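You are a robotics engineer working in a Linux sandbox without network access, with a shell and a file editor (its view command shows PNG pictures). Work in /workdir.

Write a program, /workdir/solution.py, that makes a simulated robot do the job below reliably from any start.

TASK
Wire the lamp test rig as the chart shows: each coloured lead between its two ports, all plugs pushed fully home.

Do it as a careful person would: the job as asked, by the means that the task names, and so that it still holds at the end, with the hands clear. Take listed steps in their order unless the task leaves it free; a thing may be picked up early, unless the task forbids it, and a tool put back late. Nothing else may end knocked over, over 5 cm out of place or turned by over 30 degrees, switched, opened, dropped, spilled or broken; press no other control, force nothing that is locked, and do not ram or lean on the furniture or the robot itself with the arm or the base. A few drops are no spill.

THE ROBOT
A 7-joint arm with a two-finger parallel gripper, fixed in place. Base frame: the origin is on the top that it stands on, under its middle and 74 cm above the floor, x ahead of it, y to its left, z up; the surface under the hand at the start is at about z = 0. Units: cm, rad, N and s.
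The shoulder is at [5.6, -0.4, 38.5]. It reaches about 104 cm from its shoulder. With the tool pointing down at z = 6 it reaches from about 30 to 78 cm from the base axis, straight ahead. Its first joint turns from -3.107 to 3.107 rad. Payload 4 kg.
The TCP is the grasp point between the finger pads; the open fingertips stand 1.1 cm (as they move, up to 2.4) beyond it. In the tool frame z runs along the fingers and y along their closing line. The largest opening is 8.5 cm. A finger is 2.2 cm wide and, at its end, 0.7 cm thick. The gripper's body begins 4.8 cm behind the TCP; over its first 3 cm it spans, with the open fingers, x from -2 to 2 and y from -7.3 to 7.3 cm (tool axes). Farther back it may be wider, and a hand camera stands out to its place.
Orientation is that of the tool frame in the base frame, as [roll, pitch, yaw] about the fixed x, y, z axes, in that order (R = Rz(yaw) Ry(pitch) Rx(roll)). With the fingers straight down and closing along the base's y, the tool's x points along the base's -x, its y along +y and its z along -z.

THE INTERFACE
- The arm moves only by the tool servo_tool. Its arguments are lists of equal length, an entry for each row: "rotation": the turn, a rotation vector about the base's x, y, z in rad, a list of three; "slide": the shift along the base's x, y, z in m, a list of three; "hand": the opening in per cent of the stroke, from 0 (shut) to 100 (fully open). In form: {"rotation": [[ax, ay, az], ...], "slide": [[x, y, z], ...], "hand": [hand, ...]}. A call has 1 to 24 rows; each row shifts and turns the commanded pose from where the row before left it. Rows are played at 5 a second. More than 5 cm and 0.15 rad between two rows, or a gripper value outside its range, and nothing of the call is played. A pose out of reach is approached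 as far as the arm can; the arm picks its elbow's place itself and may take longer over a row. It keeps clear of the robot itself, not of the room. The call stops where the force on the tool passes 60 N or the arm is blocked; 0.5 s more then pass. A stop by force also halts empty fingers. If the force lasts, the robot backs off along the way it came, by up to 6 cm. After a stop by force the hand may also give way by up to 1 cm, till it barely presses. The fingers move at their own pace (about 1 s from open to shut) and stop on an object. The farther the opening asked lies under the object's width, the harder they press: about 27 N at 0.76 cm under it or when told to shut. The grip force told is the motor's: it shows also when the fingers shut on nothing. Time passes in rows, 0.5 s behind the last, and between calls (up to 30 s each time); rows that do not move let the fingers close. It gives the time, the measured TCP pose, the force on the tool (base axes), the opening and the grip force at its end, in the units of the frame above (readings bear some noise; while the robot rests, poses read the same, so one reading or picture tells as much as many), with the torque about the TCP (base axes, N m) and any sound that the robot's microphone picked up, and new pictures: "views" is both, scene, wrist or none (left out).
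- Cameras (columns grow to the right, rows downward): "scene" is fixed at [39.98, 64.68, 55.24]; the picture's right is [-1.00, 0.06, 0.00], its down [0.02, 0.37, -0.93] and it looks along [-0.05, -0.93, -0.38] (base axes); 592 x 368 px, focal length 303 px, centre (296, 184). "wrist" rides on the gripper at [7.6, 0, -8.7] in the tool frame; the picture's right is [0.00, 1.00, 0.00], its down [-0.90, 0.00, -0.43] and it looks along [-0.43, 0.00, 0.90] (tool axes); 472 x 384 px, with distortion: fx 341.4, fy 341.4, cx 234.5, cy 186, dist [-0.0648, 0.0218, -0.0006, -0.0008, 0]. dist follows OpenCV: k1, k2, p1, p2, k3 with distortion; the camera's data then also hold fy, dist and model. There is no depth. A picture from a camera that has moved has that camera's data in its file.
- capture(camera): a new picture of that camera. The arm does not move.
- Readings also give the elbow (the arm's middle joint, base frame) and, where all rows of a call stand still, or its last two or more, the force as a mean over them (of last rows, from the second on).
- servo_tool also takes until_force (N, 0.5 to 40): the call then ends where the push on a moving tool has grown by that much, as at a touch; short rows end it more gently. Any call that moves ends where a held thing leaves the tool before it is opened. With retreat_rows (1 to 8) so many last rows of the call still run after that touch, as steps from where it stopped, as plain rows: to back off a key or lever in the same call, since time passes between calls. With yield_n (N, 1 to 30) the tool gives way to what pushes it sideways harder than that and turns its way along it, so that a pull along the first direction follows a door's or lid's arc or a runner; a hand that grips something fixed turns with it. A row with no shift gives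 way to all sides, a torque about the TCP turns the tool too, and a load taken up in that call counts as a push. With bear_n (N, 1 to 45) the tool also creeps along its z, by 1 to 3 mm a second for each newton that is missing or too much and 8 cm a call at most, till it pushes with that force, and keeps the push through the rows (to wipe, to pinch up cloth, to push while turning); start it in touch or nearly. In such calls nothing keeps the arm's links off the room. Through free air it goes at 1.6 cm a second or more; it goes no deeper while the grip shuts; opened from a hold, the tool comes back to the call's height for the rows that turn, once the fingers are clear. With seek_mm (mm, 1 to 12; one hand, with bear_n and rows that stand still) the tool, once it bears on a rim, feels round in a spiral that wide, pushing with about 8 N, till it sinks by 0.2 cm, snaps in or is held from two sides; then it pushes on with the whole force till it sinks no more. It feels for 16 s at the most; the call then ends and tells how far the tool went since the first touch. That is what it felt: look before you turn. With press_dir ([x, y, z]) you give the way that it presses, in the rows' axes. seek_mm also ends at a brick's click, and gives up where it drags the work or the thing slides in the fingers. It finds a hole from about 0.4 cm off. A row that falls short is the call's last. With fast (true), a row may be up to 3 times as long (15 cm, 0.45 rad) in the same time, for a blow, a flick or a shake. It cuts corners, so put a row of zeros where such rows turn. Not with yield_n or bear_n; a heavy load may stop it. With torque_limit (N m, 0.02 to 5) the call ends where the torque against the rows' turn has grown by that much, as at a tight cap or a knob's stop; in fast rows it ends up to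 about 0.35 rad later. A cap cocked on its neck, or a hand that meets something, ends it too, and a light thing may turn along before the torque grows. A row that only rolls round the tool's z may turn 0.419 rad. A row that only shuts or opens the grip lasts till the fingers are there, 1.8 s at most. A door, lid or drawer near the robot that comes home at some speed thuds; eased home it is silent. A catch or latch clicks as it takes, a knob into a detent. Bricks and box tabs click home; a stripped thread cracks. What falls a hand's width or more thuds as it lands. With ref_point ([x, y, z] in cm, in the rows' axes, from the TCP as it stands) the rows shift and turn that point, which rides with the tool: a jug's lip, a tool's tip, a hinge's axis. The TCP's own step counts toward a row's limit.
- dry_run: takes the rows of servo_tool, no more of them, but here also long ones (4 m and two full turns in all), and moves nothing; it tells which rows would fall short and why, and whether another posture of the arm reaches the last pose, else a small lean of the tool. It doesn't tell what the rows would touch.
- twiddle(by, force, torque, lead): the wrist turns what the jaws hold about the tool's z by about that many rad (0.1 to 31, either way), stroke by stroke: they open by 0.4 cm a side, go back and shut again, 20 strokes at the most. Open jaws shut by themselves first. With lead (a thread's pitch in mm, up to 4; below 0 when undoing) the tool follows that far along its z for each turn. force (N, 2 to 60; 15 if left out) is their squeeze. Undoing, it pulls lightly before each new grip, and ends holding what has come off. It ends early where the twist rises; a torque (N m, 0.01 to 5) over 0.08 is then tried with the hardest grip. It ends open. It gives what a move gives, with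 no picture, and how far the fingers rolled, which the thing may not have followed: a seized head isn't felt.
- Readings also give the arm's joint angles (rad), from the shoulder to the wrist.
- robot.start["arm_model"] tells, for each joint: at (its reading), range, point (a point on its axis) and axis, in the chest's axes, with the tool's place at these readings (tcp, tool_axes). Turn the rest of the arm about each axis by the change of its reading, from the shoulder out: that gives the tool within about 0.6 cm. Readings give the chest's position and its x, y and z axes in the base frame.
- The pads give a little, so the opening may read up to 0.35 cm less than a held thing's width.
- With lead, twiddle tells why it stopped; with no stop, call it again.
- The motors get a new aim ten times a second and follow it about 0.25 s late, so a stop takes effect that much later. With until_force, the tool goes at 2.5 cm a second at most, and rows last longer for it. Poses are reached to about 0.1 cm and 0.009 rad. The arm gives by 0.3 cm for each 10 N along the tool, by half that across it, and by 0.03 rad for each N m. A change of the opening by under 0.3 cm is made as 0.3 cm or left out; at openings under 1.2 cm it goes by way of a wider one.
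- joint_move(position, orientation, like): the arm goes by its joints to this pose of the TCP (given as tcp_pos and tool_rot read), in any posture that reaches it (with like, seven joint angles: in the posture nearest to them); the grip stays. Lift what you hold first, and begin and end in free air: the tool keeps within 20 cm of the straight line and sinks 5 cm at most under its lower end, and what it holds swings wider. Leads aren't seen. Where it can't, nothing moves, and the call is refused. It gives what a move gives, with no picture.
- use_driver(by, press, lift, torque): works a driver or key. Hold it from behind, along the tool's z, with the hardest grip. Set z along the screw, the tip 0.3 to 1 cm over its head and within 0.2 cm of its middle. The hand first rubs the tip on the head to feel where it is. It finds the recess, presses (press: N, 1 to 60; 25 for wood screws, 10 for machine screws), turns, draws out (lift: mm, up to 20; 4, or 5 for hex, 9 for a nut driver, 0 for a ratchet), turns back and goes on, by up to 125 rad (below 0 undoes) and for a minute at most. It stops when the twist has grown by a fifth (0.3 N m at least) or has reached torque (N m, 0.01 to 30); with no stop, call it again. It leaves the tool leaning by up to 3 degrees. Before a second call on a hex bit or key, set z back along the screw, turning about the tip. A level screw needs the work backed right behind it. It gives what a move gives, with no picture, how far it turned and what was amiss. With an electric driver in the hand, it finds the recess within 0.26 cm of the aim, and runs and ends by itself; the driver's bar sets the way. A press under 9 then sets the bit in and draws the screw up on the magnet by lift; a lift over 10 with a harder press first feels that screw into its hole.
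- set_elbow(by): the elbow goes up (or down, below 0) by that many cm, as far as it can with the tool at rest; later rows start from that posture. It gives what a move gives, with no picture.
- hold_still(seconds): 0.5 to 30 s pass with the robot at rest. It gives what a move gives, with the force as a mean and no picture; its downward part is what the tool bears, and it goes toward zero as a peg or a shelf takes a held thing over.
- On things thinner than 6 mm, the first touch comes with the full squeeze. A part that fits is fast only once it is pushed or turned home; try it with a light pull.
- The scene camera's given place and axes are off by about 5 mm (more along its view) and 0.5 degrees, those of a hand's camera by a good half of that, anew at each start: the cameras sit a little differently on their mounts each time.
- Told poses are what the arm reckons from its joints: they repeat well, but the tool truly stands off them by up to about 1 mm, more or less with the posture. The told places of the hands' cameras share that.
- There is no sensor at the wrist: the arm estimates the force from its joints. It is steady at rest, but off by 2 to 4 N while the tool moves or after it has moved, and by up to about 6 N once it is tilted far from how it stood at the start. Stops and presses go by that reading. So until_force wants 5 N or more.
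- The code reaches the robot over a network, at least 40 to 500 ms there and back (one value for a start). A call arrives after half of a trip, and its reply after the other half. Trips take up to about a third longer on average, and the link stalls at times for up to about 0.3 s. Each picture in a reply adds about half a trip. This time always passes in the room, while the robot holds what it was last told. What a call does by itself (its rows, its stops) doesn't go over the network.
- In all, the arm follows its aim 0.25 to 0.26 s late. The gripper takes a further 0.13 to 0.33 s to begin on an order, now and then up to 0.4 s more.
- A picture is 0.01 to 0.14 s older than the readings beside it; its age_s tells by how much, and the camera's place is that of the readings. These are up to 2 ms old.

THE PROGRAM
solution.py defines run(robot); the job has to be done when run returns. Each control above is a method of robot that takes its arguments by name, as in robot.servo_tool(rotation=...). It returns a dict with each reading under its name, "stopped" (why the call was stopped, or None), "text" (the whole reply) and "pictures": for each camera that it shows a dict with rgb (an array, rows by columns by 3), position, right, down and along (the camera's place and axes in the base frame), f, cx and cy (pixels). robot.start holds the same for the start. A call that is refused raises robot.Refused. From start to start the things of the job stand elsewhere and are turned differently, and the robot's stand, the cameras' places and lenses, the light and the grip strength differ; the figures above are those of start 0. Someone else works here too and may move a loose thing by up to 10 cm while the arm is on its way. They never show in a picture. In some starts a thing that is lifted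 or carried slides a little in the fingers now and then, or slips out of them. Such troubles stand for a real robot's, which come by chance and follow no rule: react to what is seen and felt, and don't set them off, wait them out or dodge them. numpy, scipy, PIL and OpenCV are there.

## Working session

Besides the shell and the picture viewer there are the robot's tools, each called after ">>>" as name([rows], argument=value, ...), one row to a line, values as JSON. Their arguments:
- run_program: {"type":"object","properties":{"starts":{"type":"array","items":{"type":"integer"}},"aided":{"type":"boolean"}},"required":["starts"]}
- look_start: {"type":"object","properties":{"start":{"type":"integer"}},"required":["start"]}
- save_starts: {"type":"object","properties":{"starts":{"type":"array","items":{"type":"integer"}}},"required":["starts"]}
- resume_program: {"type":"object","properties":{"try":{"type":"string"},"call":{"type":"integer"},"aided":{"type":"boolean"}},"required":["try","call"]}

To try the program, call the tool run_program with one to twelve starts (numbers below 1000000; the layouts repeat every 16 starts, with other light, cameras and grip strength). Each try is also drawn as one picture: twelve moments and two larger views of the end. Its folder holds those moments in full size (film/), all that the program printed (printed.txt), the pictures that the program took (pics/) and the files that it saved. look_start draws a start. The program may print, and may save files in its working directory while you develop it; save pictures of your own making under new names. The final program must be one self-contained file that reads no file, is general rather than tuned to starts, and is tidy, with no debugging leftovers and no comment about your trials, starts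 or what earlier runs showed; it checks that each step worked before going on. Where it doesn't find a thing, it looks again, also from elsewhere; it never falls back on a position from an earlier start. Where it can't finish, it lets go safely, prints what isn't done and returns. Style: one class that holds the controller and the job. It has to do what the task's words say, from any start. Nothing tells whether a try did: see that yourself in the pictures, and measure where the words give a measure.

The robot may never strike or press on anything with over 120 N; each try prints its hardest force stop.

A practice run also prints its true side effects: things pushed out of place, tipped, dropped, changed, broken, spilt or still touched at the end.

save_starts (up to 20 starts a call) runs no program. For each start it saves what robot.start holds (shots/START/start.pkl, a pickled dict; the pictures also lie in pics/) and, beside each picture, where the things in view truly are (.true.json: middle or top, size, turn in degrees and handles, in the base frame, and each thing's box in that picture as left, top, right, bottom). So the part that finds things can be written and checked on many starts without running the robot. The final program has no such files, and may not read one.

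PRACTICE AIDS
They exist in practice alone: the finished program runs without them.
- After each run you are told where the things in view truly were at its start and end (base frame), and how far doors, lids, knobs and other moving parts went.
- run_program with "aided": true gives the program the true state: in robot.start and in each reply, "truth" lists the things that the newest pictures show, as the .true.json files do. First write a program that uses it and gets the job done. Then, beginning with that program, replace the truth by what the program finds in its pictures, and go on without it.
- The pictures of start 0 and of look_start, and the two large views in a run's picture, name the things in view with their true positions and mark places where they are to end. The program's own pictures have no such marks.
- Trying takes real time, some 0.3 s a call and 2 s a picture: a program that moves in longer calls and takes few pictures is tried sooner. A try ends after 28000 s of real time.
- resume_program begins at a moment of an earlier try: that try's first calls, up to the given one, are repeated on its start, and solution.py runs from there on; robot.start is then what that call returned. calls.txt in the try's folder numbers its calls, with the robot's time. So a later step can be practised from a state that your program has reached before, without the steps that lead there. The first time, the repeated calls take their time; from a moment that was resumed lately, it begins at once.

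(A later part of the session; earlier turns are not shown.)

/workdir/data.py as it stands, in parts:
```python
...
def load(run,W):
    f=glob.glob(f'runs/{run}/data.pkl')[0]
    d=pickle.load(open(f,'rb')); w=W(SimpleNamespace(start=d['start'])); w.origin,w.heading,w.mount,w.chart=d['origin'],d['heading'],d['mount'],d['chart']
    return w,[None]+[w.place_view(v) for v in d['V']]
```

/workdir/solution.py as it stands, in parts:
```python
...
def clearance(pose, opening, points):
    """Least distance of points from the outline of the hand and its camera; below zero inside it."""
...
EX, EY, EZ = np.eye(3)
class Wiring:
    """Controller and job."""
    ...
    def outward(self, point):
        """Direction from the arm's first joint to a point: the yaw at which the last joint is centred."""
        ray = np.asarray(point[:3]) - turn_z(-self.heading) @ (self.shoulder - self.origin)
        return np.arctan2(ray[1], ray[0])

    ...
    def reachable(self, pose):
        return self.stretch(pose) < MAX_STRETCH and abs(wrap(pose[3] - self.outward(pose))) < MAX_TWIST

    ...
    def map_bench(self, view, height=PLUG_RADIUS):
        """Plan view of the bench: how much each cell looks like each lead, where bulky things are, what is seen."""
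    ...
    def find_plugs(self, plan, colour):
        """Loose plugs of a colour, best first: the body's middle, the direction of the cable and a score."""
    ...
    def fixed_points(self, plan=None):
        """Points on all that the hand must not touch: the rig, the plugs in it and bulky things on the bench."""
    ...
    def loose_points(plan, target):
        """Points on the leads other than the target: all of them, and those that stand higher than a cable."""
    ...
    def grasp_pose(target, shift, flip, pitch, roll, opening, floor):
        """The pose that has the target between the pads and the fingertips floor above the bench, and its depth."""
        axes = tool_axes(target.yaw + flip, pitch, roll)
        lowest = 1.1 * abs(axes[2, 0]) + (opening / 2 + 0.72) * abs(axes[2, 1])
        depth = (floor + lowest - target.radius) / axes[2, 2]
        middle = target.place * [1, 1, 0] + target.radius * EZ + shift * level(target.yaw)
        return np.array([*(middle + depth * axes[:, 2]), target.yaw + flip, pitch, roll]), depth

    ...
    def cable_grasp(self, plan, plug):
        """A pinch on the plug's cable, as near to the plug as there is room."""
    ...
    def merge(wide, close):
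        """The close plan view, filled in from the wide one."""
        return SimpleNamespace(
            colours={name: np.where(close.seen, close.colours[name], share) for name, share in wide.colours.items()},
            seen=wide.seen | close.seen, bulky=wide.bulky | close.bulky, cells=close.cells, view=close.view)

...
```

```bash
cd /workdir && cat src/80_job.py src/dev_run.py src/dev_base.py src/dev_seek.py; cat sm.py lg.sh t_view.py data.py show.py
```

```text
    # ------------------------------------------------------------------ the job

    def open_ports(self, colour):
        return [port for port in self.chart[colour] if port not in self.filled]

    def survey(self):
        """Plan view of the whole bench, and the loose plugs of each unfinished lead."""
        plan = self.map_bench(self.look(self.vantage(np.array([10.0, 0, 0]), 48, 0, 0.08)))
        return plan, {colour: self.find_plugs(plan, colour)[:len(self.open_ports(colour))]
                      for colour in self.chart if self.open_ports(colour)}

    def choose(self, plan, plugs):
        """The next plug and its port: finish a begun lead, else clear the bench from the rig outward."""
        def urgency(colour):
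            first, second = self.chart[colour]
            nearest = min(plug.place[0] for plug in plugs[colour])
            long_loop = abs(PORT_Y[first] - PORT_Y[second]) < 10 and nearest > 6
            return nearest + 10 * long_loop - 30 * (len(self.open_ports(colour)) == 1) + 4 * self.setbacks[colour]

        colour = min((colour for colour in plugs if plugs[colour]), key=urgency)
        ends, ports = sorted(plugs[colour], key=lambda plug: plug.place[1]), self.open_ports(colour)
        if len(ends) == 1:
            return ends[0], min(ports, key=lambda port: abs(PORT_Y[port] - ends[0].place[1]))

        ease = [2 if self.plugging_grasp(plan, end, port) else 1 if self.shifting_grasp(plan, end) else 0
                for end, port in zip(ends, ports)]

        def merit(k):
            """The end that is easier to take; the other is to be dragged along only if that does it good."""
            span = np.linalg.norm(ends[1 - k].place[:2] - [8, PORT_Y[ports[k]]])
            return 15 * ease[k] + (span if ease[1 - k] < 2 or PORT_Y[ports[1]] - PORT_Y[ports[0]] < 10 else -span)

        k = max((0, 1), key=merit)
        return ends[k], ports[k]

    def step(self):
        wide, plugs = self.survey()
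        if not any(plugs.values()):
            self.log('none seen')
            return
        plug, port = self.choose(wide, plugs)
        plan, plug = self.find_again(self.look(self.vantage(plug.place, 24, self.outward(plug.place), 0.0)), plug, 3.0)
        if plug is None:
            self.log("lost")
            return
        self.log("==", plug.colour, port, plug.place, plug.yaw, plug.score)
        plan, done = self.merge(wide, plan), False
        grasp = self.plugging_grasp(plan, plug, port) or self.shifting_grasp(plan, plug)
        if grasp is None:
            self.pull_cable(plan, plug) or self.log("stuck")
        else:
            self.log("grasp", np.array(grasp.option), grasp.depth)
            if self.take(grasp):
                shift, flip = grasp.option[:2]
                held = None if flip or abs(shift) > 1 else self.measure_taken(plug)
                done = held is not None and self.can_plug(port, held) and self.plug_in(port, held)
                if done:
                    self.filled[port] = plug.colour
                elif self.holds(PLUG_RADIUS):
                    self.park(plan, grasp)
                else:
                    self.log("dropped", self.reading["grip_width"])
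                    self.let_go()
        self.setbacks[plug.colour] = 0 if done else self.setbacks[plug.colour] + 1

    @staticmethod
    def merge(wide, close):
        """The close plan view, filled in from the wide one."""
        return SimpleNamespace(
            colours={name: np.where(close.seen, close.colours[name], share) for name, share in wide.colours.items()},
            seen=wide.seen | close.seen, bulky=wide.bulky | close.bulky, cells=close.cells, view=close.view)

    def run(self):
        self.spot_rig(self.make_view(self.robot.start["pictures"]["scene"], on_hand=False))
        overview = np.array([6.0, 0, 40, 0, 0, 0])
        self.swing(overview)
        self.settle_rig(self.look(overview))
        self.log("chart", self.learn_chart(), "cal", self.calibrate(), self.mount)
        self.grip(READY_OPENING)
        self.setbacks = dict.fromkeys(self.chart, 0)
        for _ in range(40):
            if len(self.filled) == len(PORT_Y):
                break
            self.step()
        self.survey()
        self.log("filled", self.filled)

    def log(self, *a):
        s = " ".join(f"{x:.2f}" if isinstance(x, (float, np.floating)) else str(x) for x in a)
        with open("log.txt", "a") as f: f.write(f"[{self.reading['t']:.0f} #{len(VIEWS)}] {s}\n")
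        if a[0] in ("filled",): print(s)

    def held_truth(self, held):
        T = self.reading.get("truth")
        if not T: return ""
        T = T["things"] if isinstance(T, dict) else T
        place, axes = self.tcp_pose()
        P = [(FINGERS_DOWN @ (axes.T @ (np.array(t["centre"]) - place) - TIP * EZ), t) for t in T if "banana" in t["name"]]
        if not P: return ""
        p, t = min(P, key=lambda x: np.linalg.norm(x[0]))
        c = held[:3] + Rotation.from_euler('ZYX', held[3:]).apply([-.3, 0, 0])
        return f"err {c - p} tilt {np.degrees(-held[4] - self.pose()[4]):.1f} vs {90 - t['tilt']}"


import pickle, traceback
np.set_printoptions(precision=2, suppress=True, linewidth=200)
VIEWS = []
_make = Wiring.make_view
def _spy(self, picture, on_hand=True):
    v = _make(self, picture, on_hand); v.truth = self.reading.get("truth"); v.filled = dict(self.filled); v.t = self.reading["t"]; VIEWS.append(v); return v
Wiring.make_view = _spy
_play = Wiring.play
def _spy2(self, *a, **k):
    ok = _play(self, *a, **k)
    if not ok: self.log("   STOP", self.reading["stopped"][:90], self.pose(), self.reading["force"])
    return ok
Wiring.play = _spy2
def run(robot):
    w = Wiring(robot)
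    try:
        w.run()
    finally:
        pickle.dump(dict(V=VIEWS, origin=w.origin, heading=w.heading, mount=w.mount, chart=w.chart, start={k: v for k, v in robot.start.items() if k != "pictures"}), open("data.pkl", "wb"))

    def log(self, *a):
        s = " ".join(f"{x:.2f}" if isinstance(x, (float, np.floating)) else str(x) for x in a)
        with open("log.txt", "a") as f: f.write(f"[{self.reading['t']:.0f} #{len(VIEWS)}] {s}\n")
        if a[0] in ("filled",): print(s)

    def held_truth(self, held):
        T = self.reading.get("truth")
        if not T: return ""
        T = T["things"] if isinstance(T, dict) else T
        place, axes = self.tcp_pose()
        P = [(FINGERS_DOWN @ (axes.T @ (np.array(t["centre"]) - place) - TIP * EZ), t) for t in T if "banana" in t["name"]]
        if not P: return ""
        p, t = min(P, key=lambda x: np.linalg.norm(x[0]))
        c = held[:3] + Rotation.from_euler('ZYX', held[3:]).apply([-.3, 0, 0])
        return f"err {c - p} tilt {np.degrees(-held[4] - self.pose()[4]):.1f} vs {90 - t['tilt']}"


import pickle, traceback
np.set_printoptions(precision=2, suppress=True, linewidth=200)
VIEWS = []
_make = Wiring.make_view
def _spy(self, picture, on_hand=True):
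    v = _make(self, picture, on_hand); v.truth = self.reading.get("truth"); v.filled = dict(self.filled); v.t = self.reading["t"]; VIEWS.append(v); return v
Wiring.make_view = _spy
_play = Wiring.play
def _spy2(self, *a, **k):
    ok = _play(self, *a, **k)
    if not ok: self.log("   STOP", self.reading["stopped"][:90], self.pose(), self.reading["force"])
    return ok
Wiring.play = _spy2
def run(robot):
    d = pickle.load(open("/workdir/runs/017_start0/data.pkl", "rb"))
    robot.start = {**d["start"], **robot.start}
    w = Wiring(robot); w.origin, w.heading, w.mount = d["origin"], d["heading"], d["mount"]; w.opening = 0.0
    held = np.array([-0.24, 0.08, 0.44, 0, -0.04, 0]); port = 9
    true = w.socket_pose(port, held, 0)
    inward = (-turn_z(w.heading) @ EX).tolist()
    for dy, dz in ((0, .25), (0, -.25), (.25, 0), (0, .4), (-.2, -.3), (0, 0)):
        off = np.array([0, dy, dz, 0, 0, 0])
        w.move(w.socket_pose(port, held, 0.6) + off, step=0.5, rest=2)
        w.move(w.socket_pose(port, held, -0.3) + off, step=0.15, until_force=6, rest=2)
        print("off", dy, dz, "touch", w.pose() - true, w.reading["force"])
        t = w.reading["t"]
        w.play([w.aim], rest=2, bear_n=9, seek_mm=5, press_dir=inward)
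        print("   seek", w.pose() - true, w.reading["force"], round(w.reading["t"] - t, 1), w.reading["stopped"], [l for l in w.reading["text"].splitlines() if "seek" in l or "felt" in l or "heard" in l][:2])
        v = w.look(w.pose() + [1.8, 0, 0, 0, 0, 0], step=0.3, until_force=25)
        print("   out", w.pose() - true, w.measure_held(v))
import sys,glob,re,numpy as np
for pat in sys.argv[1:]:
  for f in sorted(glob.glob(f'runs/{pat}/log.txt')):
    out=[];H=[];M=[]
    for l in open(f):
        m=re.match(r'\[(\d+) #(\d+)\] (.*)',l); 
        if not m: continue
        t,i,s=m.groups(); s=s.strip(); nums=lambda x:[float(k) for k in re.findall(r'-?\d+\.?\d*',x)]
        if s.startswith('=='): p=s.split(); n=nums(' '.join(p[3:])); out.append(f'\n  #{i} {p[1][:3]}{p[2]}({n[0]:.0f},{n[1]:.0f},{n[3]:.1f};{n[4]:.2f})')
        elif s.startswith('HOME'): H.append(nums(s)[:3]); out.append('OK')
        elif s.startswith('held'):
            M.append(float(re.search(r'margin (\S+)',s).group(1)))
            if M[-1]<.65: out.append(f'WEAK#{i}')
        elif s.startswith('STOP'): n=nums(s[s.index('['):]); out.append(f"stop({'F' if 'as was asked' in s else s[22:45]} {n[0]:.0f},{n[1]:.0f},{n[2]:.1f})")
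        elif re.match(r'\d+:',s): 
            if int(s.split('[')[0].split()[-1].split(':')[0])>22: out.append('<'+' '.join(s.split('[')[0].split()[-3:])+'>')
        elif s.split()[0] in ('refine','touch','grip','grasp','chart'): pass
        elif s.startswith('filled'): out.append(f'\n  filled {s.count(":")} t={t}')
        elif s.split()[0] in ('park','pull','MISS','seek'): out.append(s.split()[0])
        else: out.append(s[:40])
    txt=' '.join(out); txt=re.sub(r'\n  #\d+ (\w+)\([^)]*\) OK(?= \n)',r'\1',txt)
    H=np.array(H or [[0,0,0]]); print(f.split('/')[1],'home',H.mean(0).round(2),H.std(0).round(2),'margin',min(M or [0]),txt)
#!/bin/bash
# lg.sh runprefix_start [from-time]
f=$(ls runs/$1/log.txt); awk -v t=${2:-0} '{x=substr($1,2)+0; if(x>=t)print}' $f | grep -v -e refine -e touch -e " grip " | grep -v -P "^\S+ \S+ 6:.*snap" | tr -s ' ' | sed 's/the force on the tool changed by as much as was asked[^[]*/force /; s/\[ /[/g; s/ \]/]/g' | cut -c1-130
import sys
from solution import *; from data import *
Wiring.log=lambda s,*a:print(*a)
w,V=load(sys.argv[1],Wiring); ims=[]
for i in map(int,sys.argv[2:]):
    w.filled=V[i].filled; plan=w.map_bench(V[i]); P=[p for c in plan.colours for p in w.find_plugs(plan,c)]
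    print(i,w.wood,[(p.colour,np.round(p.place[:2],1).tolist(),round(float(p.yaw),2),round(p.score,2)) for p in P]); ims+=draw(plan,P)
mont(ims,'v/a.png',2,.95)
import pickle,glob,numpy as np,cv2
from types import SimpleNamespace
from mont import mont
np.set_printoptions(precision=2,suppress=True,linewidth=180)
def sets(W):
    for f in sorted(glob.glob('runs/01[45]_*/data.pkl')):
        d=pickle.load(open(f,'rb')); w=W(SimpleNamespace(start=d['start'])); w.origin,w.heading=d['origin'],d['heading']
        yield f.split('/')[1],w,{v.tag:w.place_view(v) for v in d['V']}
def bgr(x): return np.ascontiguousarray(x[...,::-1])
def cal(w,V):
    S=[]
    for tag in ['c0','c3','c2','c4','c1','c5']:
        v=w.place_view(V[tag]); f=w.find_ports(v,2.0 if len(S)<12 else 1.0); S+=[(v,p,x) for p,x in f.items()]; w.fit_rig(S)
    for v in V.values(): w.place_view(v)
def true_plugs(w,V):
    out={}
    for v in V.values():
        T=v.truth['things'] if isinstance(v.truth,dict) else v.truth
        for t in T:
            if 'banana' in t['name']:
                p=turn_z(-w.heading)@(np.array(t['centre'])-w.origin); out[(t['name'].split()[0],p[1]>0)]=p
    return out
from lib import turn_z
from lib import CELL,MAP_CORNER,sample
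COL=dict(red=(0,0,255),yellow=(0,220,255),green=(0,200,0),blue=(255,80,0),black=(40,40,40))
def draw(plan,plugs=(),both=True):
    im=np.full(plan.seen.shape+(3,),235.); im[~plan.seen]=170; im[plan.bulky]=(200,160,200)
    for c,m in plan.colours.items(): im=im*(1-m[...,None])+m[...,None]*np.array(COL[c])
    im=im.astype(np.uint8); raw=bgr(sample(plan.view,plan.view.rgb,plan.cells))
    for p in plugs:
        d=np.array([np.cos(p.yaw),np.sin(p.yaw)]); n=np.array([-d[1],d[0]])
        pts=np.array([p.place[:2]+a*d+b*n for a,b in [(1.4,.65),(-1.4,.65),(-2.8,0),(-1.4,-.65),(1.4,-.65)]])
        q=np.int32(((pts-MAP_CORNER)/CELL)[:,::-1]*16)
        for x in (im,raw): cv2.polylines(x,[q],True,(255,0,255),1,cv2.LINE_AA,4)
        cv2.putText(im,f'{p.score:.2f}',tuple(int(k) for k in q[0]//16+[0,-12]),0,0.45,(120,0,120),1)
    return (raw,im)
def load(run,W):
    f=glob.glob(f'runs/{run}/data.pkl')[0]
    d=pickle.load(open(f,'rb')); w=W(SimpleNamespace(start=d['start'])); w.origin,w.heading,w.mount,w.chart=d['origin'],d['heading'],d['mount'],d['chart']
    return w,[None]+[w.place_view(v) for v in d['V']]
import sys
from solution import *; from data import *
# show.py run cols scale crop(x0,x1,y0,y1|-) idx...
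w,V=load(sys.argv[1],Wiring); c=sys.argv[4]; idx=[int(i) for i in sys.argv[5:]]
sl=np.s_[:,:] if c=='-' else (lambda a:np.s_[a[2]:a[3],a[0]:a[1]])([int(x) for x in c.split(',')])
mont([bgr(V[i].rgb[sl]) for i in idx],'v/a.png',int(sys.argv[2]),float(sys.argv[3]),[str(i) for i in idx])
```

```bash
cd /workdir && ls runs | tail -20; python sm.py '021_*'; python t_view.py 021_start3 10 11
```

```text
015_start16
015_start20
015_start23
015_start24
015_start28
015_start31
016_start0
017_start0
018_start1
018_start15
018_start4
018_start7
019_start0
020_start0
021_start12
021_start13
021_start15
021_start2
021_start3
021_start9
021_start12 home [-1.42  0.01  0.01] [0.04 0.02 0.03] margin 1.04 yel6 
  #16 yel3(2,-18,0.9;0.68) pull 
  #18 yel3(9,-11,0.6;0.85) take failed 0.21 None 
  #21 yel3(9,-12,0.6;0.84) take failed 0.25 None 
  #24 yel3(9,-12,0.6;0.78) stop(F 9,-11,0.8) take failed 0.38 stopped in row 7: the f 
  #27 yel3(9,-12,0.6;0.85) stop(F 9,-12,0.8) take failed 0.30 stopped in row 8: the f 
  #30 yel3(9,-12,0.6;0.84) stop(F 9,-12,1.1) take failed 0.66 stopped in row 7: the f 
  #33 yel3(9,-12,0.6;0.84) stop(F 10,-12,0.8) take failed 0.32 stopped in row 8: the f 
  #36 yel3(9,-12,0.6;0.85) stop(F 9,-12,0.7) take failed 0.25 stopped in row 8: the f blu4 blu9 
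  #49 yel3(9,-13,0.7;0.87) park yel3 bla5 bla1 
  #67 red0(11,-15,1.6;0.80) park red0 red2 gre8 gre7 
  filled 10 t=1153
021_start13 home [-1.38 -0.03  0.04] [0.03 0.03 0.02] margin 1.01 yel3 
  #16 yel6(3,19,-1.2;0.89) park stop( the held thing left th 7,19,2.6) stop(F 7,19,1.5) yel6 blu4 blu9 bla5 bla1 
  #45 red0(10,-16,1.6;0.83) stop(F 10,-16,0.4) OK 
  #50 red2(12,9,-1.4;0.77) moved 
  #53 red2(12,9,-1.4;0.76) park red2 gre8 gre7 
  filled 10 t=886
021_start15 home [-1.47  0.02 -0.02] [0.03 0.02 0.03] margin 0.68 red0 
  #16 red2(1,8,-1.3;0.80) pull stop(F 15,-10,0.2) red2 
  #23 yel3(4,-18,1.6;0.74) park 
  #27 yel3(9,-23,1.8;0.73) park stop(F 11,-22,0.4) blu9 
  #35 blu4(9,-10,1.4;0.72) take failed 0.01 None yel3 
  #43 yel6(2,16,-1.2;0.80) pull yel6 blu4 bla5 
  #60 bla1(13,-22,1.2;0.85) <20:21/1.06 22:23/1.07 24:18/1.51> OK gre8 gre7 
  filled 10 t=1022
021_start2 home [-1.43 -0.01  0.  ] [0.06 0.04 0.04] margin 0.95 yel6 
  #16 yel3(2,-17,1.0;0.64) stuck 
  #18 yel3(2,-17,1.0;0.63) stuck 
  #20 yel3(2,-17,1.0;0.63) stuck 
  #22 yel3(2,-17,1.0;0.65) stuck 
  #24 yel3(2,-17,1.0;0.63) stuck 
  #26 yel3(2,-17,1.0;0.64) stuck 
  #28 yel3(2,-17,1.0;0.63) stuck 
  #30 yel3(2,-17,1.0;0.63) stuck 
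  #32 yel3(2,-17,1.0;0.63) stuck 
  #34 blu4(7,-21,1.6;0.89) <22:21/1.02 24:22/1.03 26:19/1.52> OK blu9 
  #44 yel3(6,-7,1.1;0.82) stop(F 3,-7,3.9) <26:19/0.91 28:21/0.94 30:19/1.22> MISS stop(F 3,-7,3.9) stop( it sank and bears agai 3,-7,3.8) seek OK bla5 bla1 red0 
  #65 red2(12,9,-1.4;0.76) park 
  #68 red2(12,6,-1.4;0.81) stop(F 5,-10,7.0) park red2 
  #78 gre8(18,18,-1.5;0.87) park gre8 gre7 
  filled 10 t=1091
021_start3 home [0. 0. 0.] [0. 0. 0.] margin 0 lost lost lost lost lost lost lost lost lost lost lost lost lost lost lost lost lost lost lost lost lost lost lost lost lost lost lost lost lost lost lost lost lost lost lost lost lost lost lost lost 
  filled 0 t=844
021_start9 home [-1.41 -0.02  0.03] [0.06 0.04 0.04] margin 0.83 
  #11 yel3(3,-16,1.6;0.77) park blu4 blu9 
  #25 yel6(3,15,-0.9;0.88) <20:19/1.03 22:20/1.05 24:17/1.57> OK 
  #30 yel3(9,-18,1.5;0.85) stop(F 9,-18,1.3) take failed 0.81 stopped in row 6: the f 
  #33 yel3(9,-18,1.4;0.86) take failed -0.13 None 
  #36 yel3(9,-18,1.4;0.86) take failed 0.04 None lost yel3 bla5 bla1 red0 red2 gre8 gre7 
  filled 10 t=906
10 [ 0.2  -0.3   4.66] [('red', [10.5, 19.8], -1.54, 0.89), ('red', [10.5, -16.1], 1.6, 0.87), ('yellow', [4.3, 15.7], -1.56, 0.88), ('yellow', [3.9, -20.2], 1.56, 0.87), ('green', [18.8, 20.2], -1.56, 0.86), ('green', [18.3, -15.8], 1.6, 0.85), ('blue', [7.4, 16.0], -1.56, 0.88), ('blue', [7.4, -19.9], 1.58, 0.87), ('black', [14.4, -21.0], 1.58, 0.89), ('black', [15.0, 15.0], -1.56, 0.83), ('black', [18.6, 26.9], 3.1, 0.6), ('black', [-1.7, 27.0], -0.0, 0.57), ('black', [9.0, 27.0], -0.0, 0.56), ('black', [3.1, 27.0], -0.0, 0.56)]
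11 [ 0.21 -0.29  4.75] [('red', [4.8, -37.1], 0.11, 0.61), ('yellow', [7.5, -31.4], -2.86, 0.58), ('yellow', [4.8, -32.6], 0.52, 0.58), ('yellow', [4.4, -30.0], -1.75, 0.57), ('blue', [7.5, -19.8], 1.6, 0.88)]
```

View /workdir/v/a.png

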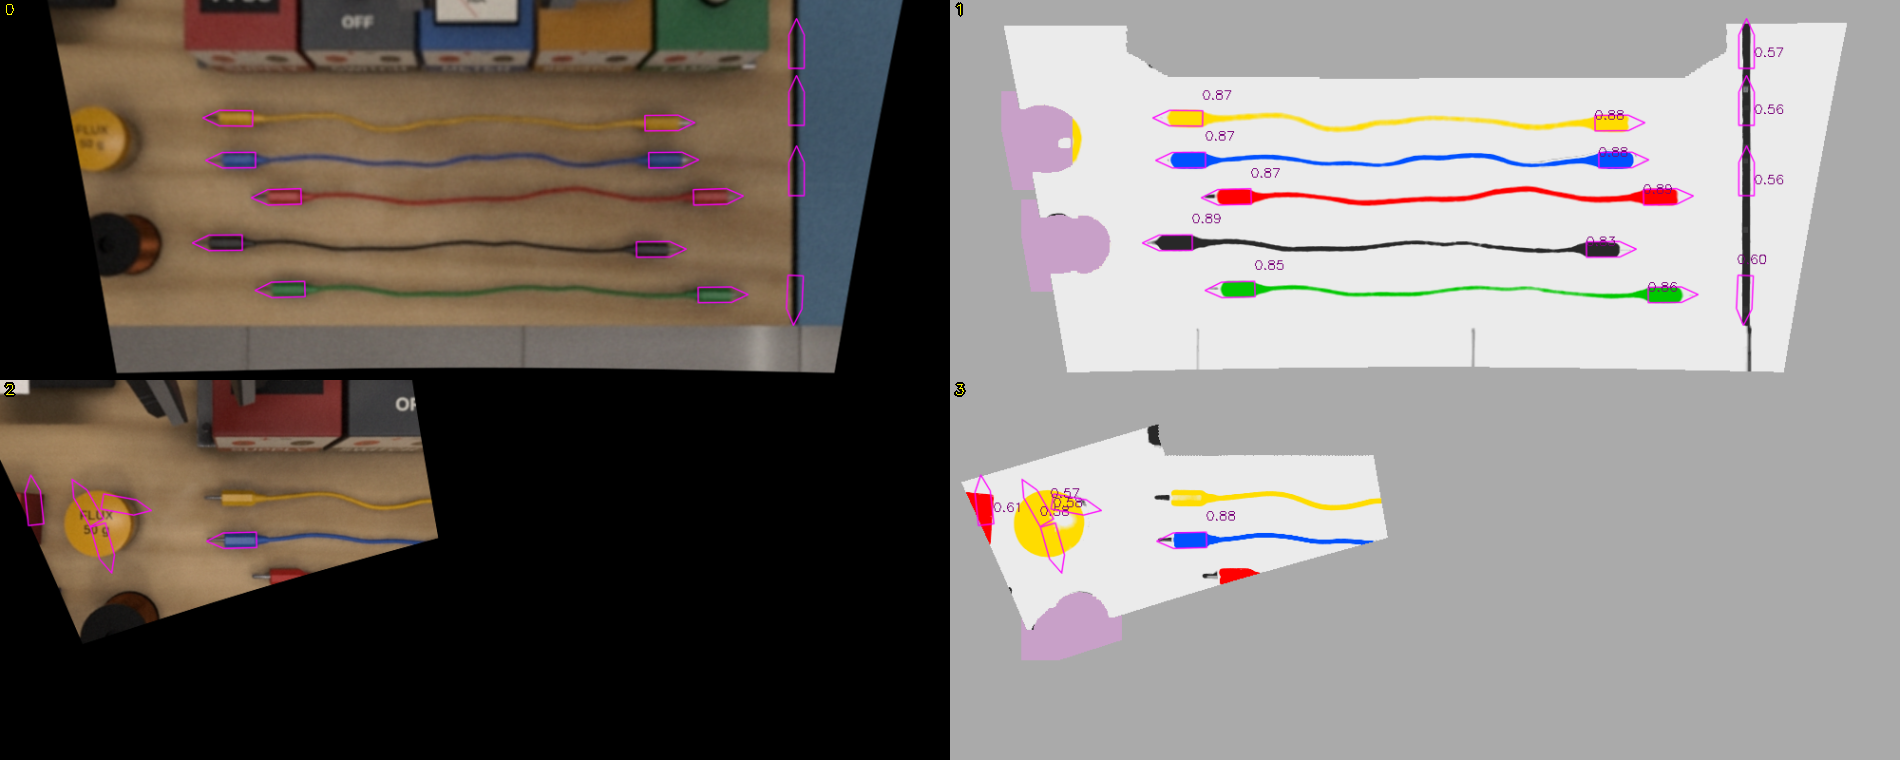

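```bash
cd /workdir && python t_view.py 021_start2 15 16 && cp v/a.png v/b.png && python t_view.py 021_start12 18 21 && cp v/a.png v/c.png; python t_view.py 021_start9 30 33; ./lg.sh 021_start9 | sed -n 18,45p
```

```text
15 [ 0.18 -0.3   5.07] [('red', [10.6, 19.8], -1.56, 0.88), ('red', [10.5, -16.2], 1.6, 0.87), ('yellow', [1.7, -17.1], 0.95, 0.78), ('green', [17.6, -17.4], 1.6, 0.83), ('green', [17.8, 18.6], -1.56, 0.83), ('blue', [7.3, 15.0], -1.56, 0.89), ('blue', [6.9, -21.0], 1.58, 0.88), ('black', [13.5, -21.1], 1.6, 0.86), ('black', [13.9, 14.8], -1.56, 0.84), ('black', [18.2, 27.0], -3.14, 0.6), ('black', [15.7, 27.0], -3.14, 0.55), ('black', [8.8, 27.0], -3.14, 0.55), ('black', [13.7, 27.0], -3.14, 0.55)]
16 [ 0.19 -0.3   5.02] [('red', [10.6, -15.9], 1.6, 0.72), ('yellow', [1.9, -17.0], 0.96, 0.64), ('blue', [7.0, -20.8], 1.58, 0.73)]
18 [ 0.21 -0.34  4.97] [('red', [10.6, -14.4], 1.58, 0.83), ('yellow', [8.9, -11.5], 0.61, 0.85), ('blue', [8.2, -22.2], 1.65, 0.88), ('black', [13.2, -20.8], 1.6, 0.68)]
21 [ 0.21 -0.34  4.97] [('red', [10.6, -14.6], 1.56, 0.84), ('yellow', [8.9, -11.6], 0.61, 0.84), ('yellow', [10.0, -10.9], 0.65, 0.61), ('blue', [8.2, -22.2], 1.65, 0.88), ('black', [13.2, -20.8], 1.6, 0.66)]
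30 [ 0.15 -0.3   4.97] [('red', [10.5, -15.7], 1.48, 0.83), ('yellow', [8.9, -18.4], 1.5, 0.85), ('yellow', [4.2, -31.7], -0.17, 0.6), ('yellow', [6.9, -32.8], 2.51, 0.58), ('yellow', [7.3, -30.2], -1.45, 0.57), ('black', [13.6, -19.6], 1.6, 0.88)]
33 [ 0.15 -0.3   4.95] [('red', [10.5, -15.8], 1.47, 0.82), ('yellow', [9.0, -18.5], 1.45, 0.86), ('yellow', [4.2, -31.7], -0.17, 0.6), ('yellow', [6.9, -32.8], 2.53, 0.59), ('yellow', [7.4, -30.3], -1.45, 0.58), ('black', [13.6, -19.6], 1.6, 0.88)]
[236 #25] == yellow 6 [3.27 14.6 0.65] -0.86 0.88
[236 #25] grasp [0.75 0. 0.04 -0.2 1.9 0.1] 0.18
[250 #27] held [-0.74 -0.07 0.15 -0.01 -0.05 0.16] margin 0.88 err [0.1 -0.12 -0.06] tilt 0.3 vs 0
[261 #28] held [-0.76 -0.03 0.17 0.02 -0.04 0.1] margin 0.99 err [0.02 -0.1 -0.05] tilt -0.5 vs -1
[278 #28] 6:4/0.38 8:3/0.73 11:8/0.90 14:13/1.00 17:17/1.03 20:19/1.03 22:20/1.05 24:17/1.57 [-1.57 -0.06 0.12 0. 0.01 -0.01] [1.2
[279 #28] HOME [-1.56 -0.06 0.12 0. 0.01 -0.] [0.2, 2.9, 1.8]
[304 #30] == yellow 3 [8.93 -18.41 0.65] 1.50 0.85
[304 #30] grasp [0.45 0. 0.04 0. 2.3 0.43] 0.18
[316 #31] STOP stopped in row 6: force [9.06 -17.97 1.28 1.5 0.04 -0.01] [-0.7, -2.0, 1.3]
[316 #31] take failed 0.81 stopped in row 6: force 
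[340 #33] == yellow 3 [8.98 -18.5 0.65] 1.45 0.86
[340 #33] grasp [0.45 0. 0.04 0. 2.3 0.43] 0.18
[359 #34] take failed -0.13 None
[386 #36] == yellow 3 [8.73 -18.5 0.65] 1.45 0.86
[386 #36] grasp [0.45 0. 0.04 0. 2.3 0.43] 0.18
[400 #37] take failed 0.04 None
[425 #39] lost
[442 #41] == yellow 3 [8.66 -18.47 0.65] 1.43 0.83
[442 #41] grasp [0.45 0. 0.04 0. 2.3 0.1] 0.51
[458 #43] held [-0.5 0.08 0.51 0. -0.02 -0.2] margin 0.87 err [0.02 0.06 -0.] tilt -1.3 vs -1
[470 #44] held [-0.55 0.04 0.56 -0.01 -0.02 -0.1] margin 0.94 err [-0.05 -0.02 0.06] tilt -0.2 vs 1
[484 #44] 6:4/0.30 8:5/0.42 11:4/0.80 14:11/0.96 17:15/1.06 20:13/1.44 [-1.44 0.07 0.05 -0. 0. -0.] [-3.3, 17.1, -1.9]
[485 #44] HOME [-1.44 0.05 0.05 -0. 0. 0.] [-4.4, 0.7, 0.0]
[509 #46] == black 5 [13.58 16.24 0.65] -1.54 0.86
[509 #46] grasp [0.45 0. 0.04 0. 2.3 0.1] 0.51
[524 #48] held [-0.16 -0.06 0.5 0. -0.03 0.01] margin 1.07 err [0.1 -0.09 -0.05] tilt -0.4 vs 0
[539 #49] held [-0.25 -0.06 0.56 0.02 -0.05 -0.06] margin 1.29 err [0.06 -0.07 0.06] tilt 1.1 vs 1
[551 #49] 6:4/0.38 8:4/0.74 11:9/0.89 14:11/0.96 17:9/1.37 [-1.37 -0.08 0.07 -0. 0. 0.] [0.8, 16.3, -4.0]
```

View /workdir/v/b.png

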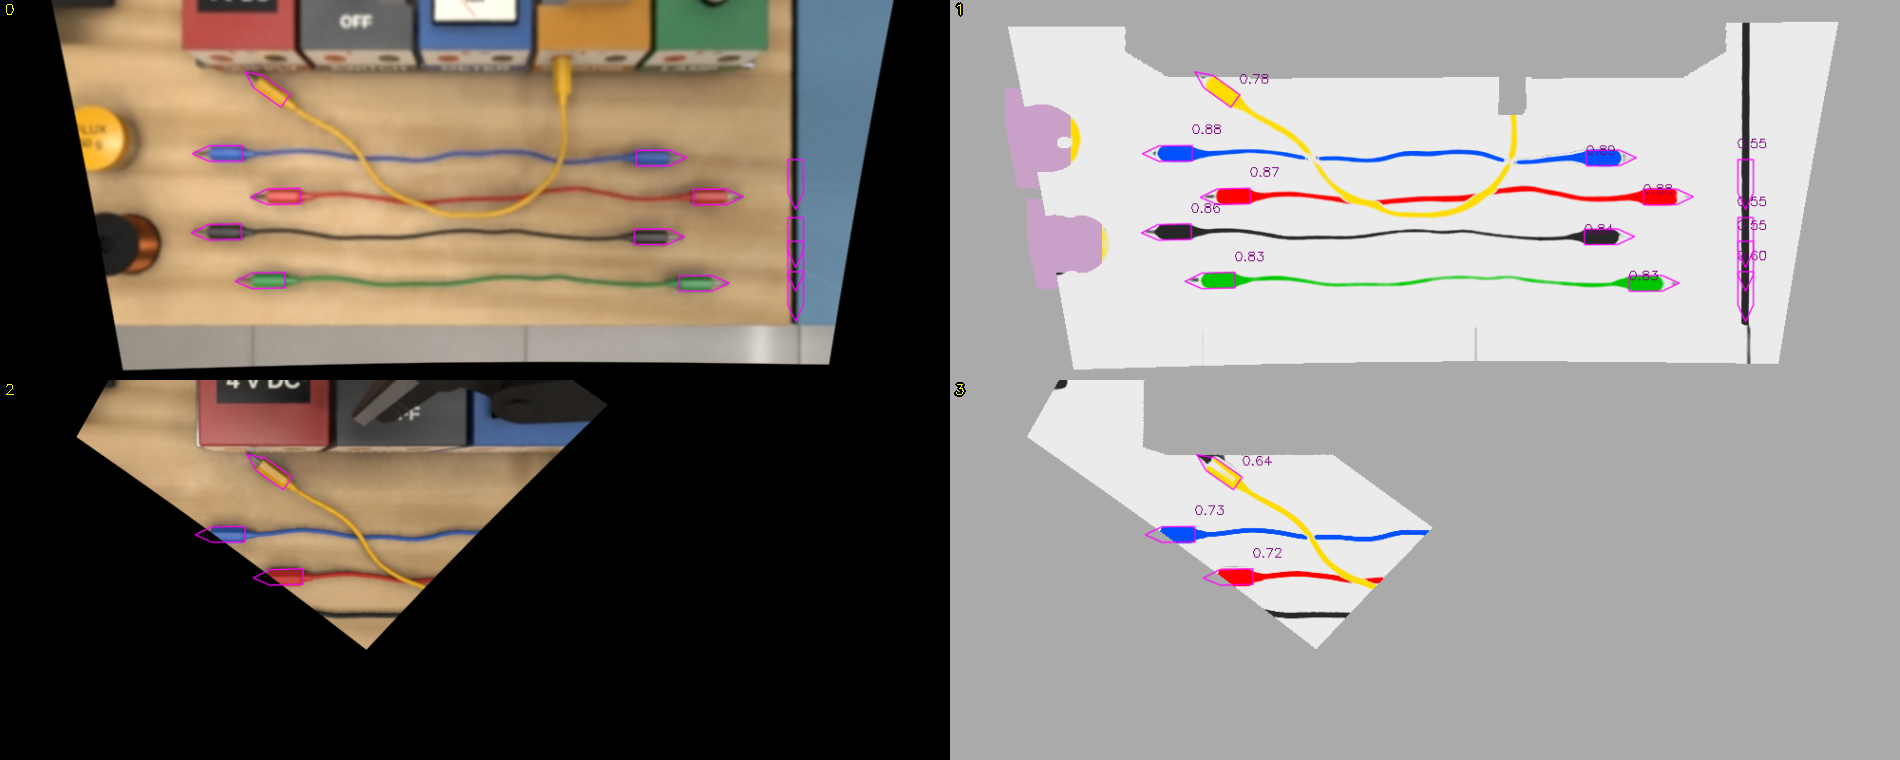

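View /workdir/v/c.png

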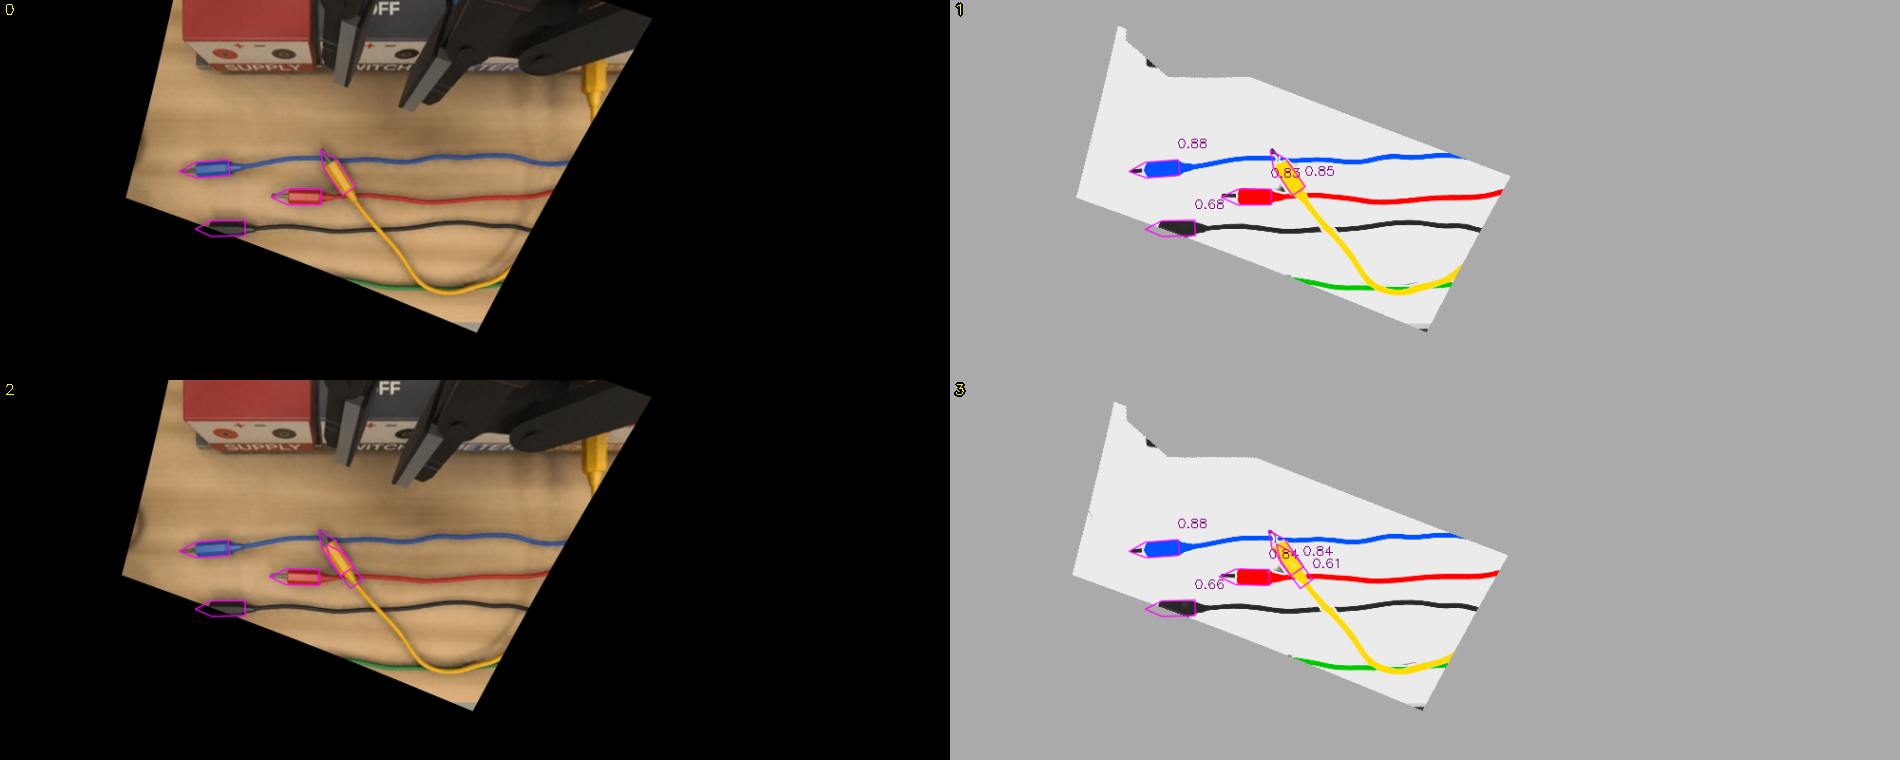

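View /workdir/v/a.png

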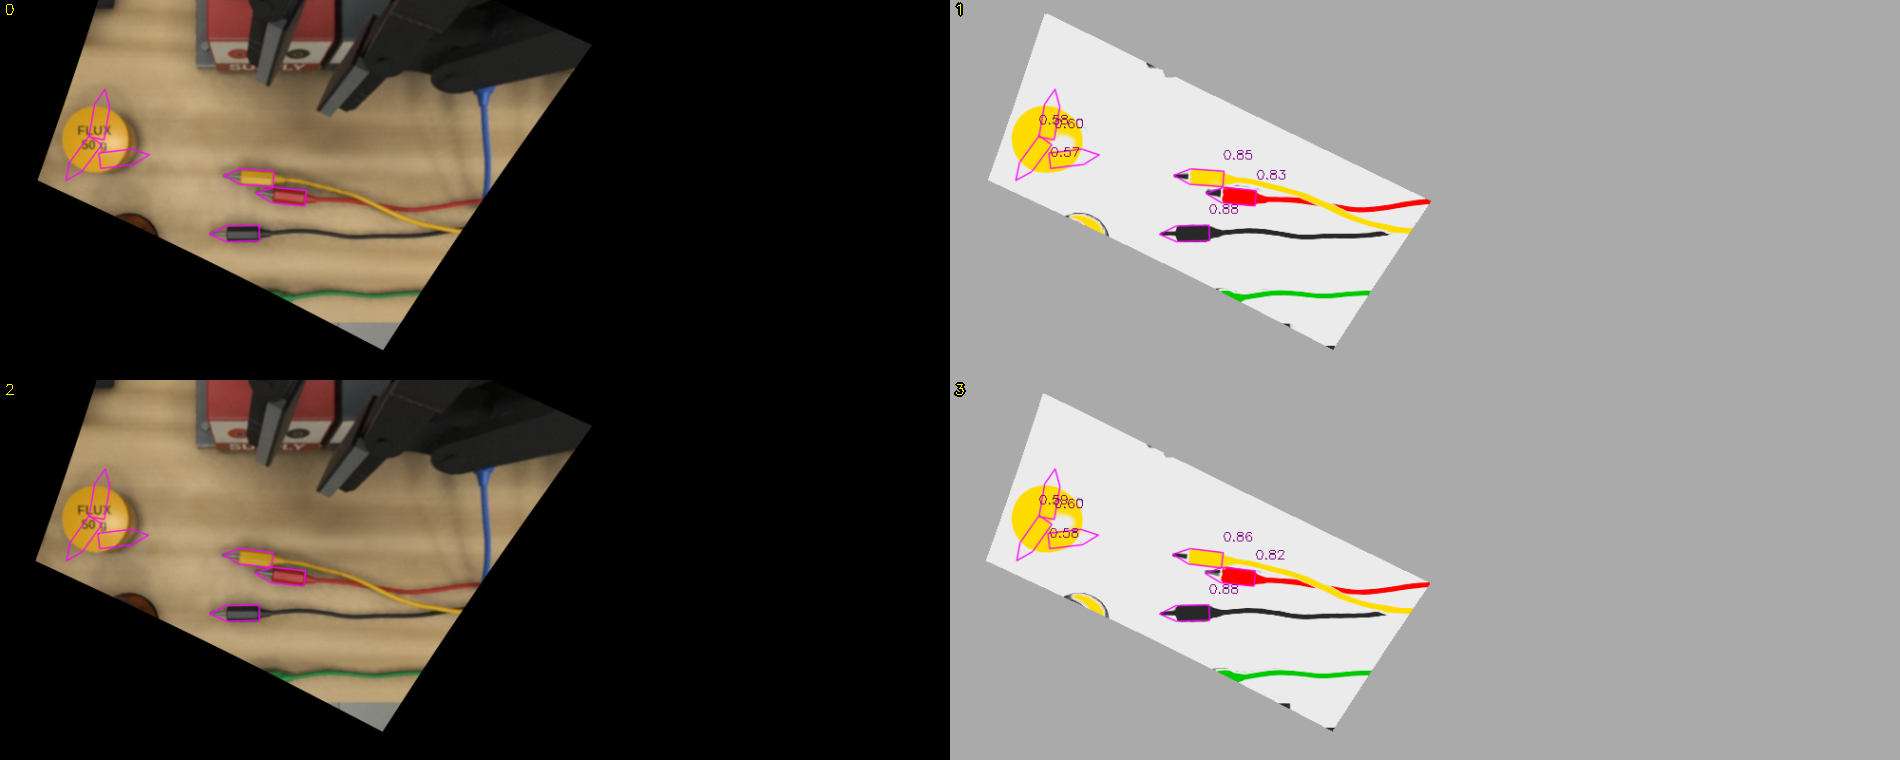

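```bash
cd /workdir && cat > t_x.py <<'E'
from solution import *; from data import *
Wiring.log=lambda s,*a:print(*a)
w,V=load('021_start2',Wiring); w.filled=V[16].filled
wide=w.map_bench(V[15]); plan=w.map_bench(V[16]); plug=w.find_plugs(plan,'yellow')[0]; plan=w.merge(wide,plan)
print(w.origin,w.heading,w.outward(plug.place))
bg=w.best_grasp
def spy(plan,t,options,ld,*a):
    near = lambda points, reach: points[np.linalg.norm((points - t.place)[:, :2], axis=1) < reach]
    fixed=near(w.fixed_points(plan),18); every,high=(near(p,5) for p in w.loose_points(plan,t))
    pose,depth=w.grasp_pose(t,*options[0]); sh=np.array([*pose[:2],0,pose[3],0,0])
    pose2,_=w.grasp_pose(t,*options[1])
    print(t.length,t.place,round(t.yaw,2),round(depth,2),round(clearance(pose,1.6,fixed),2),round(clearance(pose2,1.6,fixed),2),w.reachable(pose),w.reachable(pose2),round(clearance(sh,1.6,every+.1*EZ),2))
    return bg(plan,t,options,ld,*a)
w.best_grasp=spy
print(w.cable_grasp(plan,plug))
E
python t_x.py
```

```text
[ 48.47 -15.86   0.  ] -0.001569455942188396 -0.6356878274293546
1 [  3.83 -14.18   0.2 ] 0.95 0.18 -0.91 -0.37 True True 0.53
2 [  4.29 -13.29   0.2 ] 1.09 0.18 -0.57 -0.12 True True 0.32
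3 [  4.76 -12.41   0.2 ] 1.08 0.18 -0.34 0.17 True True 0.0
4 [  5.29 -11.56   0.2 ] 1.02 0.18 0.09 0.65 True True -0.1
5 [  5.9  -10.76   0.2 ] 0.91 0.18 0.74 1.33 True True -0.1
6 [  6.65 -10.11   0.2 ] 0.71 0.18 1.5 2.12 True True -0.1
7 [ 7.47 -9.53  0.2 ] 0.62 0.18 2.19 3.09 True True -0.1
8 [ 8.31 -8.99  0.2 ] 0.57 0.18 2.98 3.82 True True -0.1
9 [ 9.11 -8.39  0.2 ] 0.64 0.18 3.4 4.18 True True -0.1
10 [ 9.78 -7.65  0.2 ] 0.83 0.18 3.54 4.33 True True -0.1
11 [10.36 -6.83  0.2 ] 0.96 0.18 3.89 4.65 True True -0.1
12 [10.79 -5.93  0.2 ] 1.12 0.18 4.3 5.03 True True -0.1
13 [11.1  -4.98  0.2 ] 1.25 0.18 4.68 4.94 True True -0.1
14 [11.38 -4.02  0.2 ] 1.29 0.18 4.8 4.58 True True -0.1
15 [11.81 -3.12  0.2 ] 1.12 0.18 5.05 5.88 True True -0.1
16 [12.04 -2.15  0.2 ] 1.34 0.18 4.8 4.35 True True -0.1
17 [12.04 -1.15  0.2 ] 1.57 0.18 4.47 3.84 True True -0.1
18 [12.04 -0.15  0.2 ] 1.57 0.18 4.47 3.98 True True -0.1
19 [12.04  0.85  0.2 ] 1.57 0.18 3.85 3.13 True True -0.1
20 [11.89  1.84  0.2 ] 1.72 0.18 3.83 3.12 True True -0.1
21 [11.63  2.81  0.2 ] 1.83 0.18 3.48 2.77 True True -0.1
None
```

```bash
cd /workdir && python t_view.py 021_start13 50 51 && ./lg.sh 021_start2 | grep -A14 "== yellow 3 \[6"
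```

```text
50 [ 0.18 -0.3   4.84] [('red', [11.6, 8.7], -1.36, 0.77), ('red', [11.9, 7.2], -1.36, 0.6)]
51 [ 0.19 -0.29  4.75] [('red', [11.8, 7.9], -1.34, 0.67)]
```

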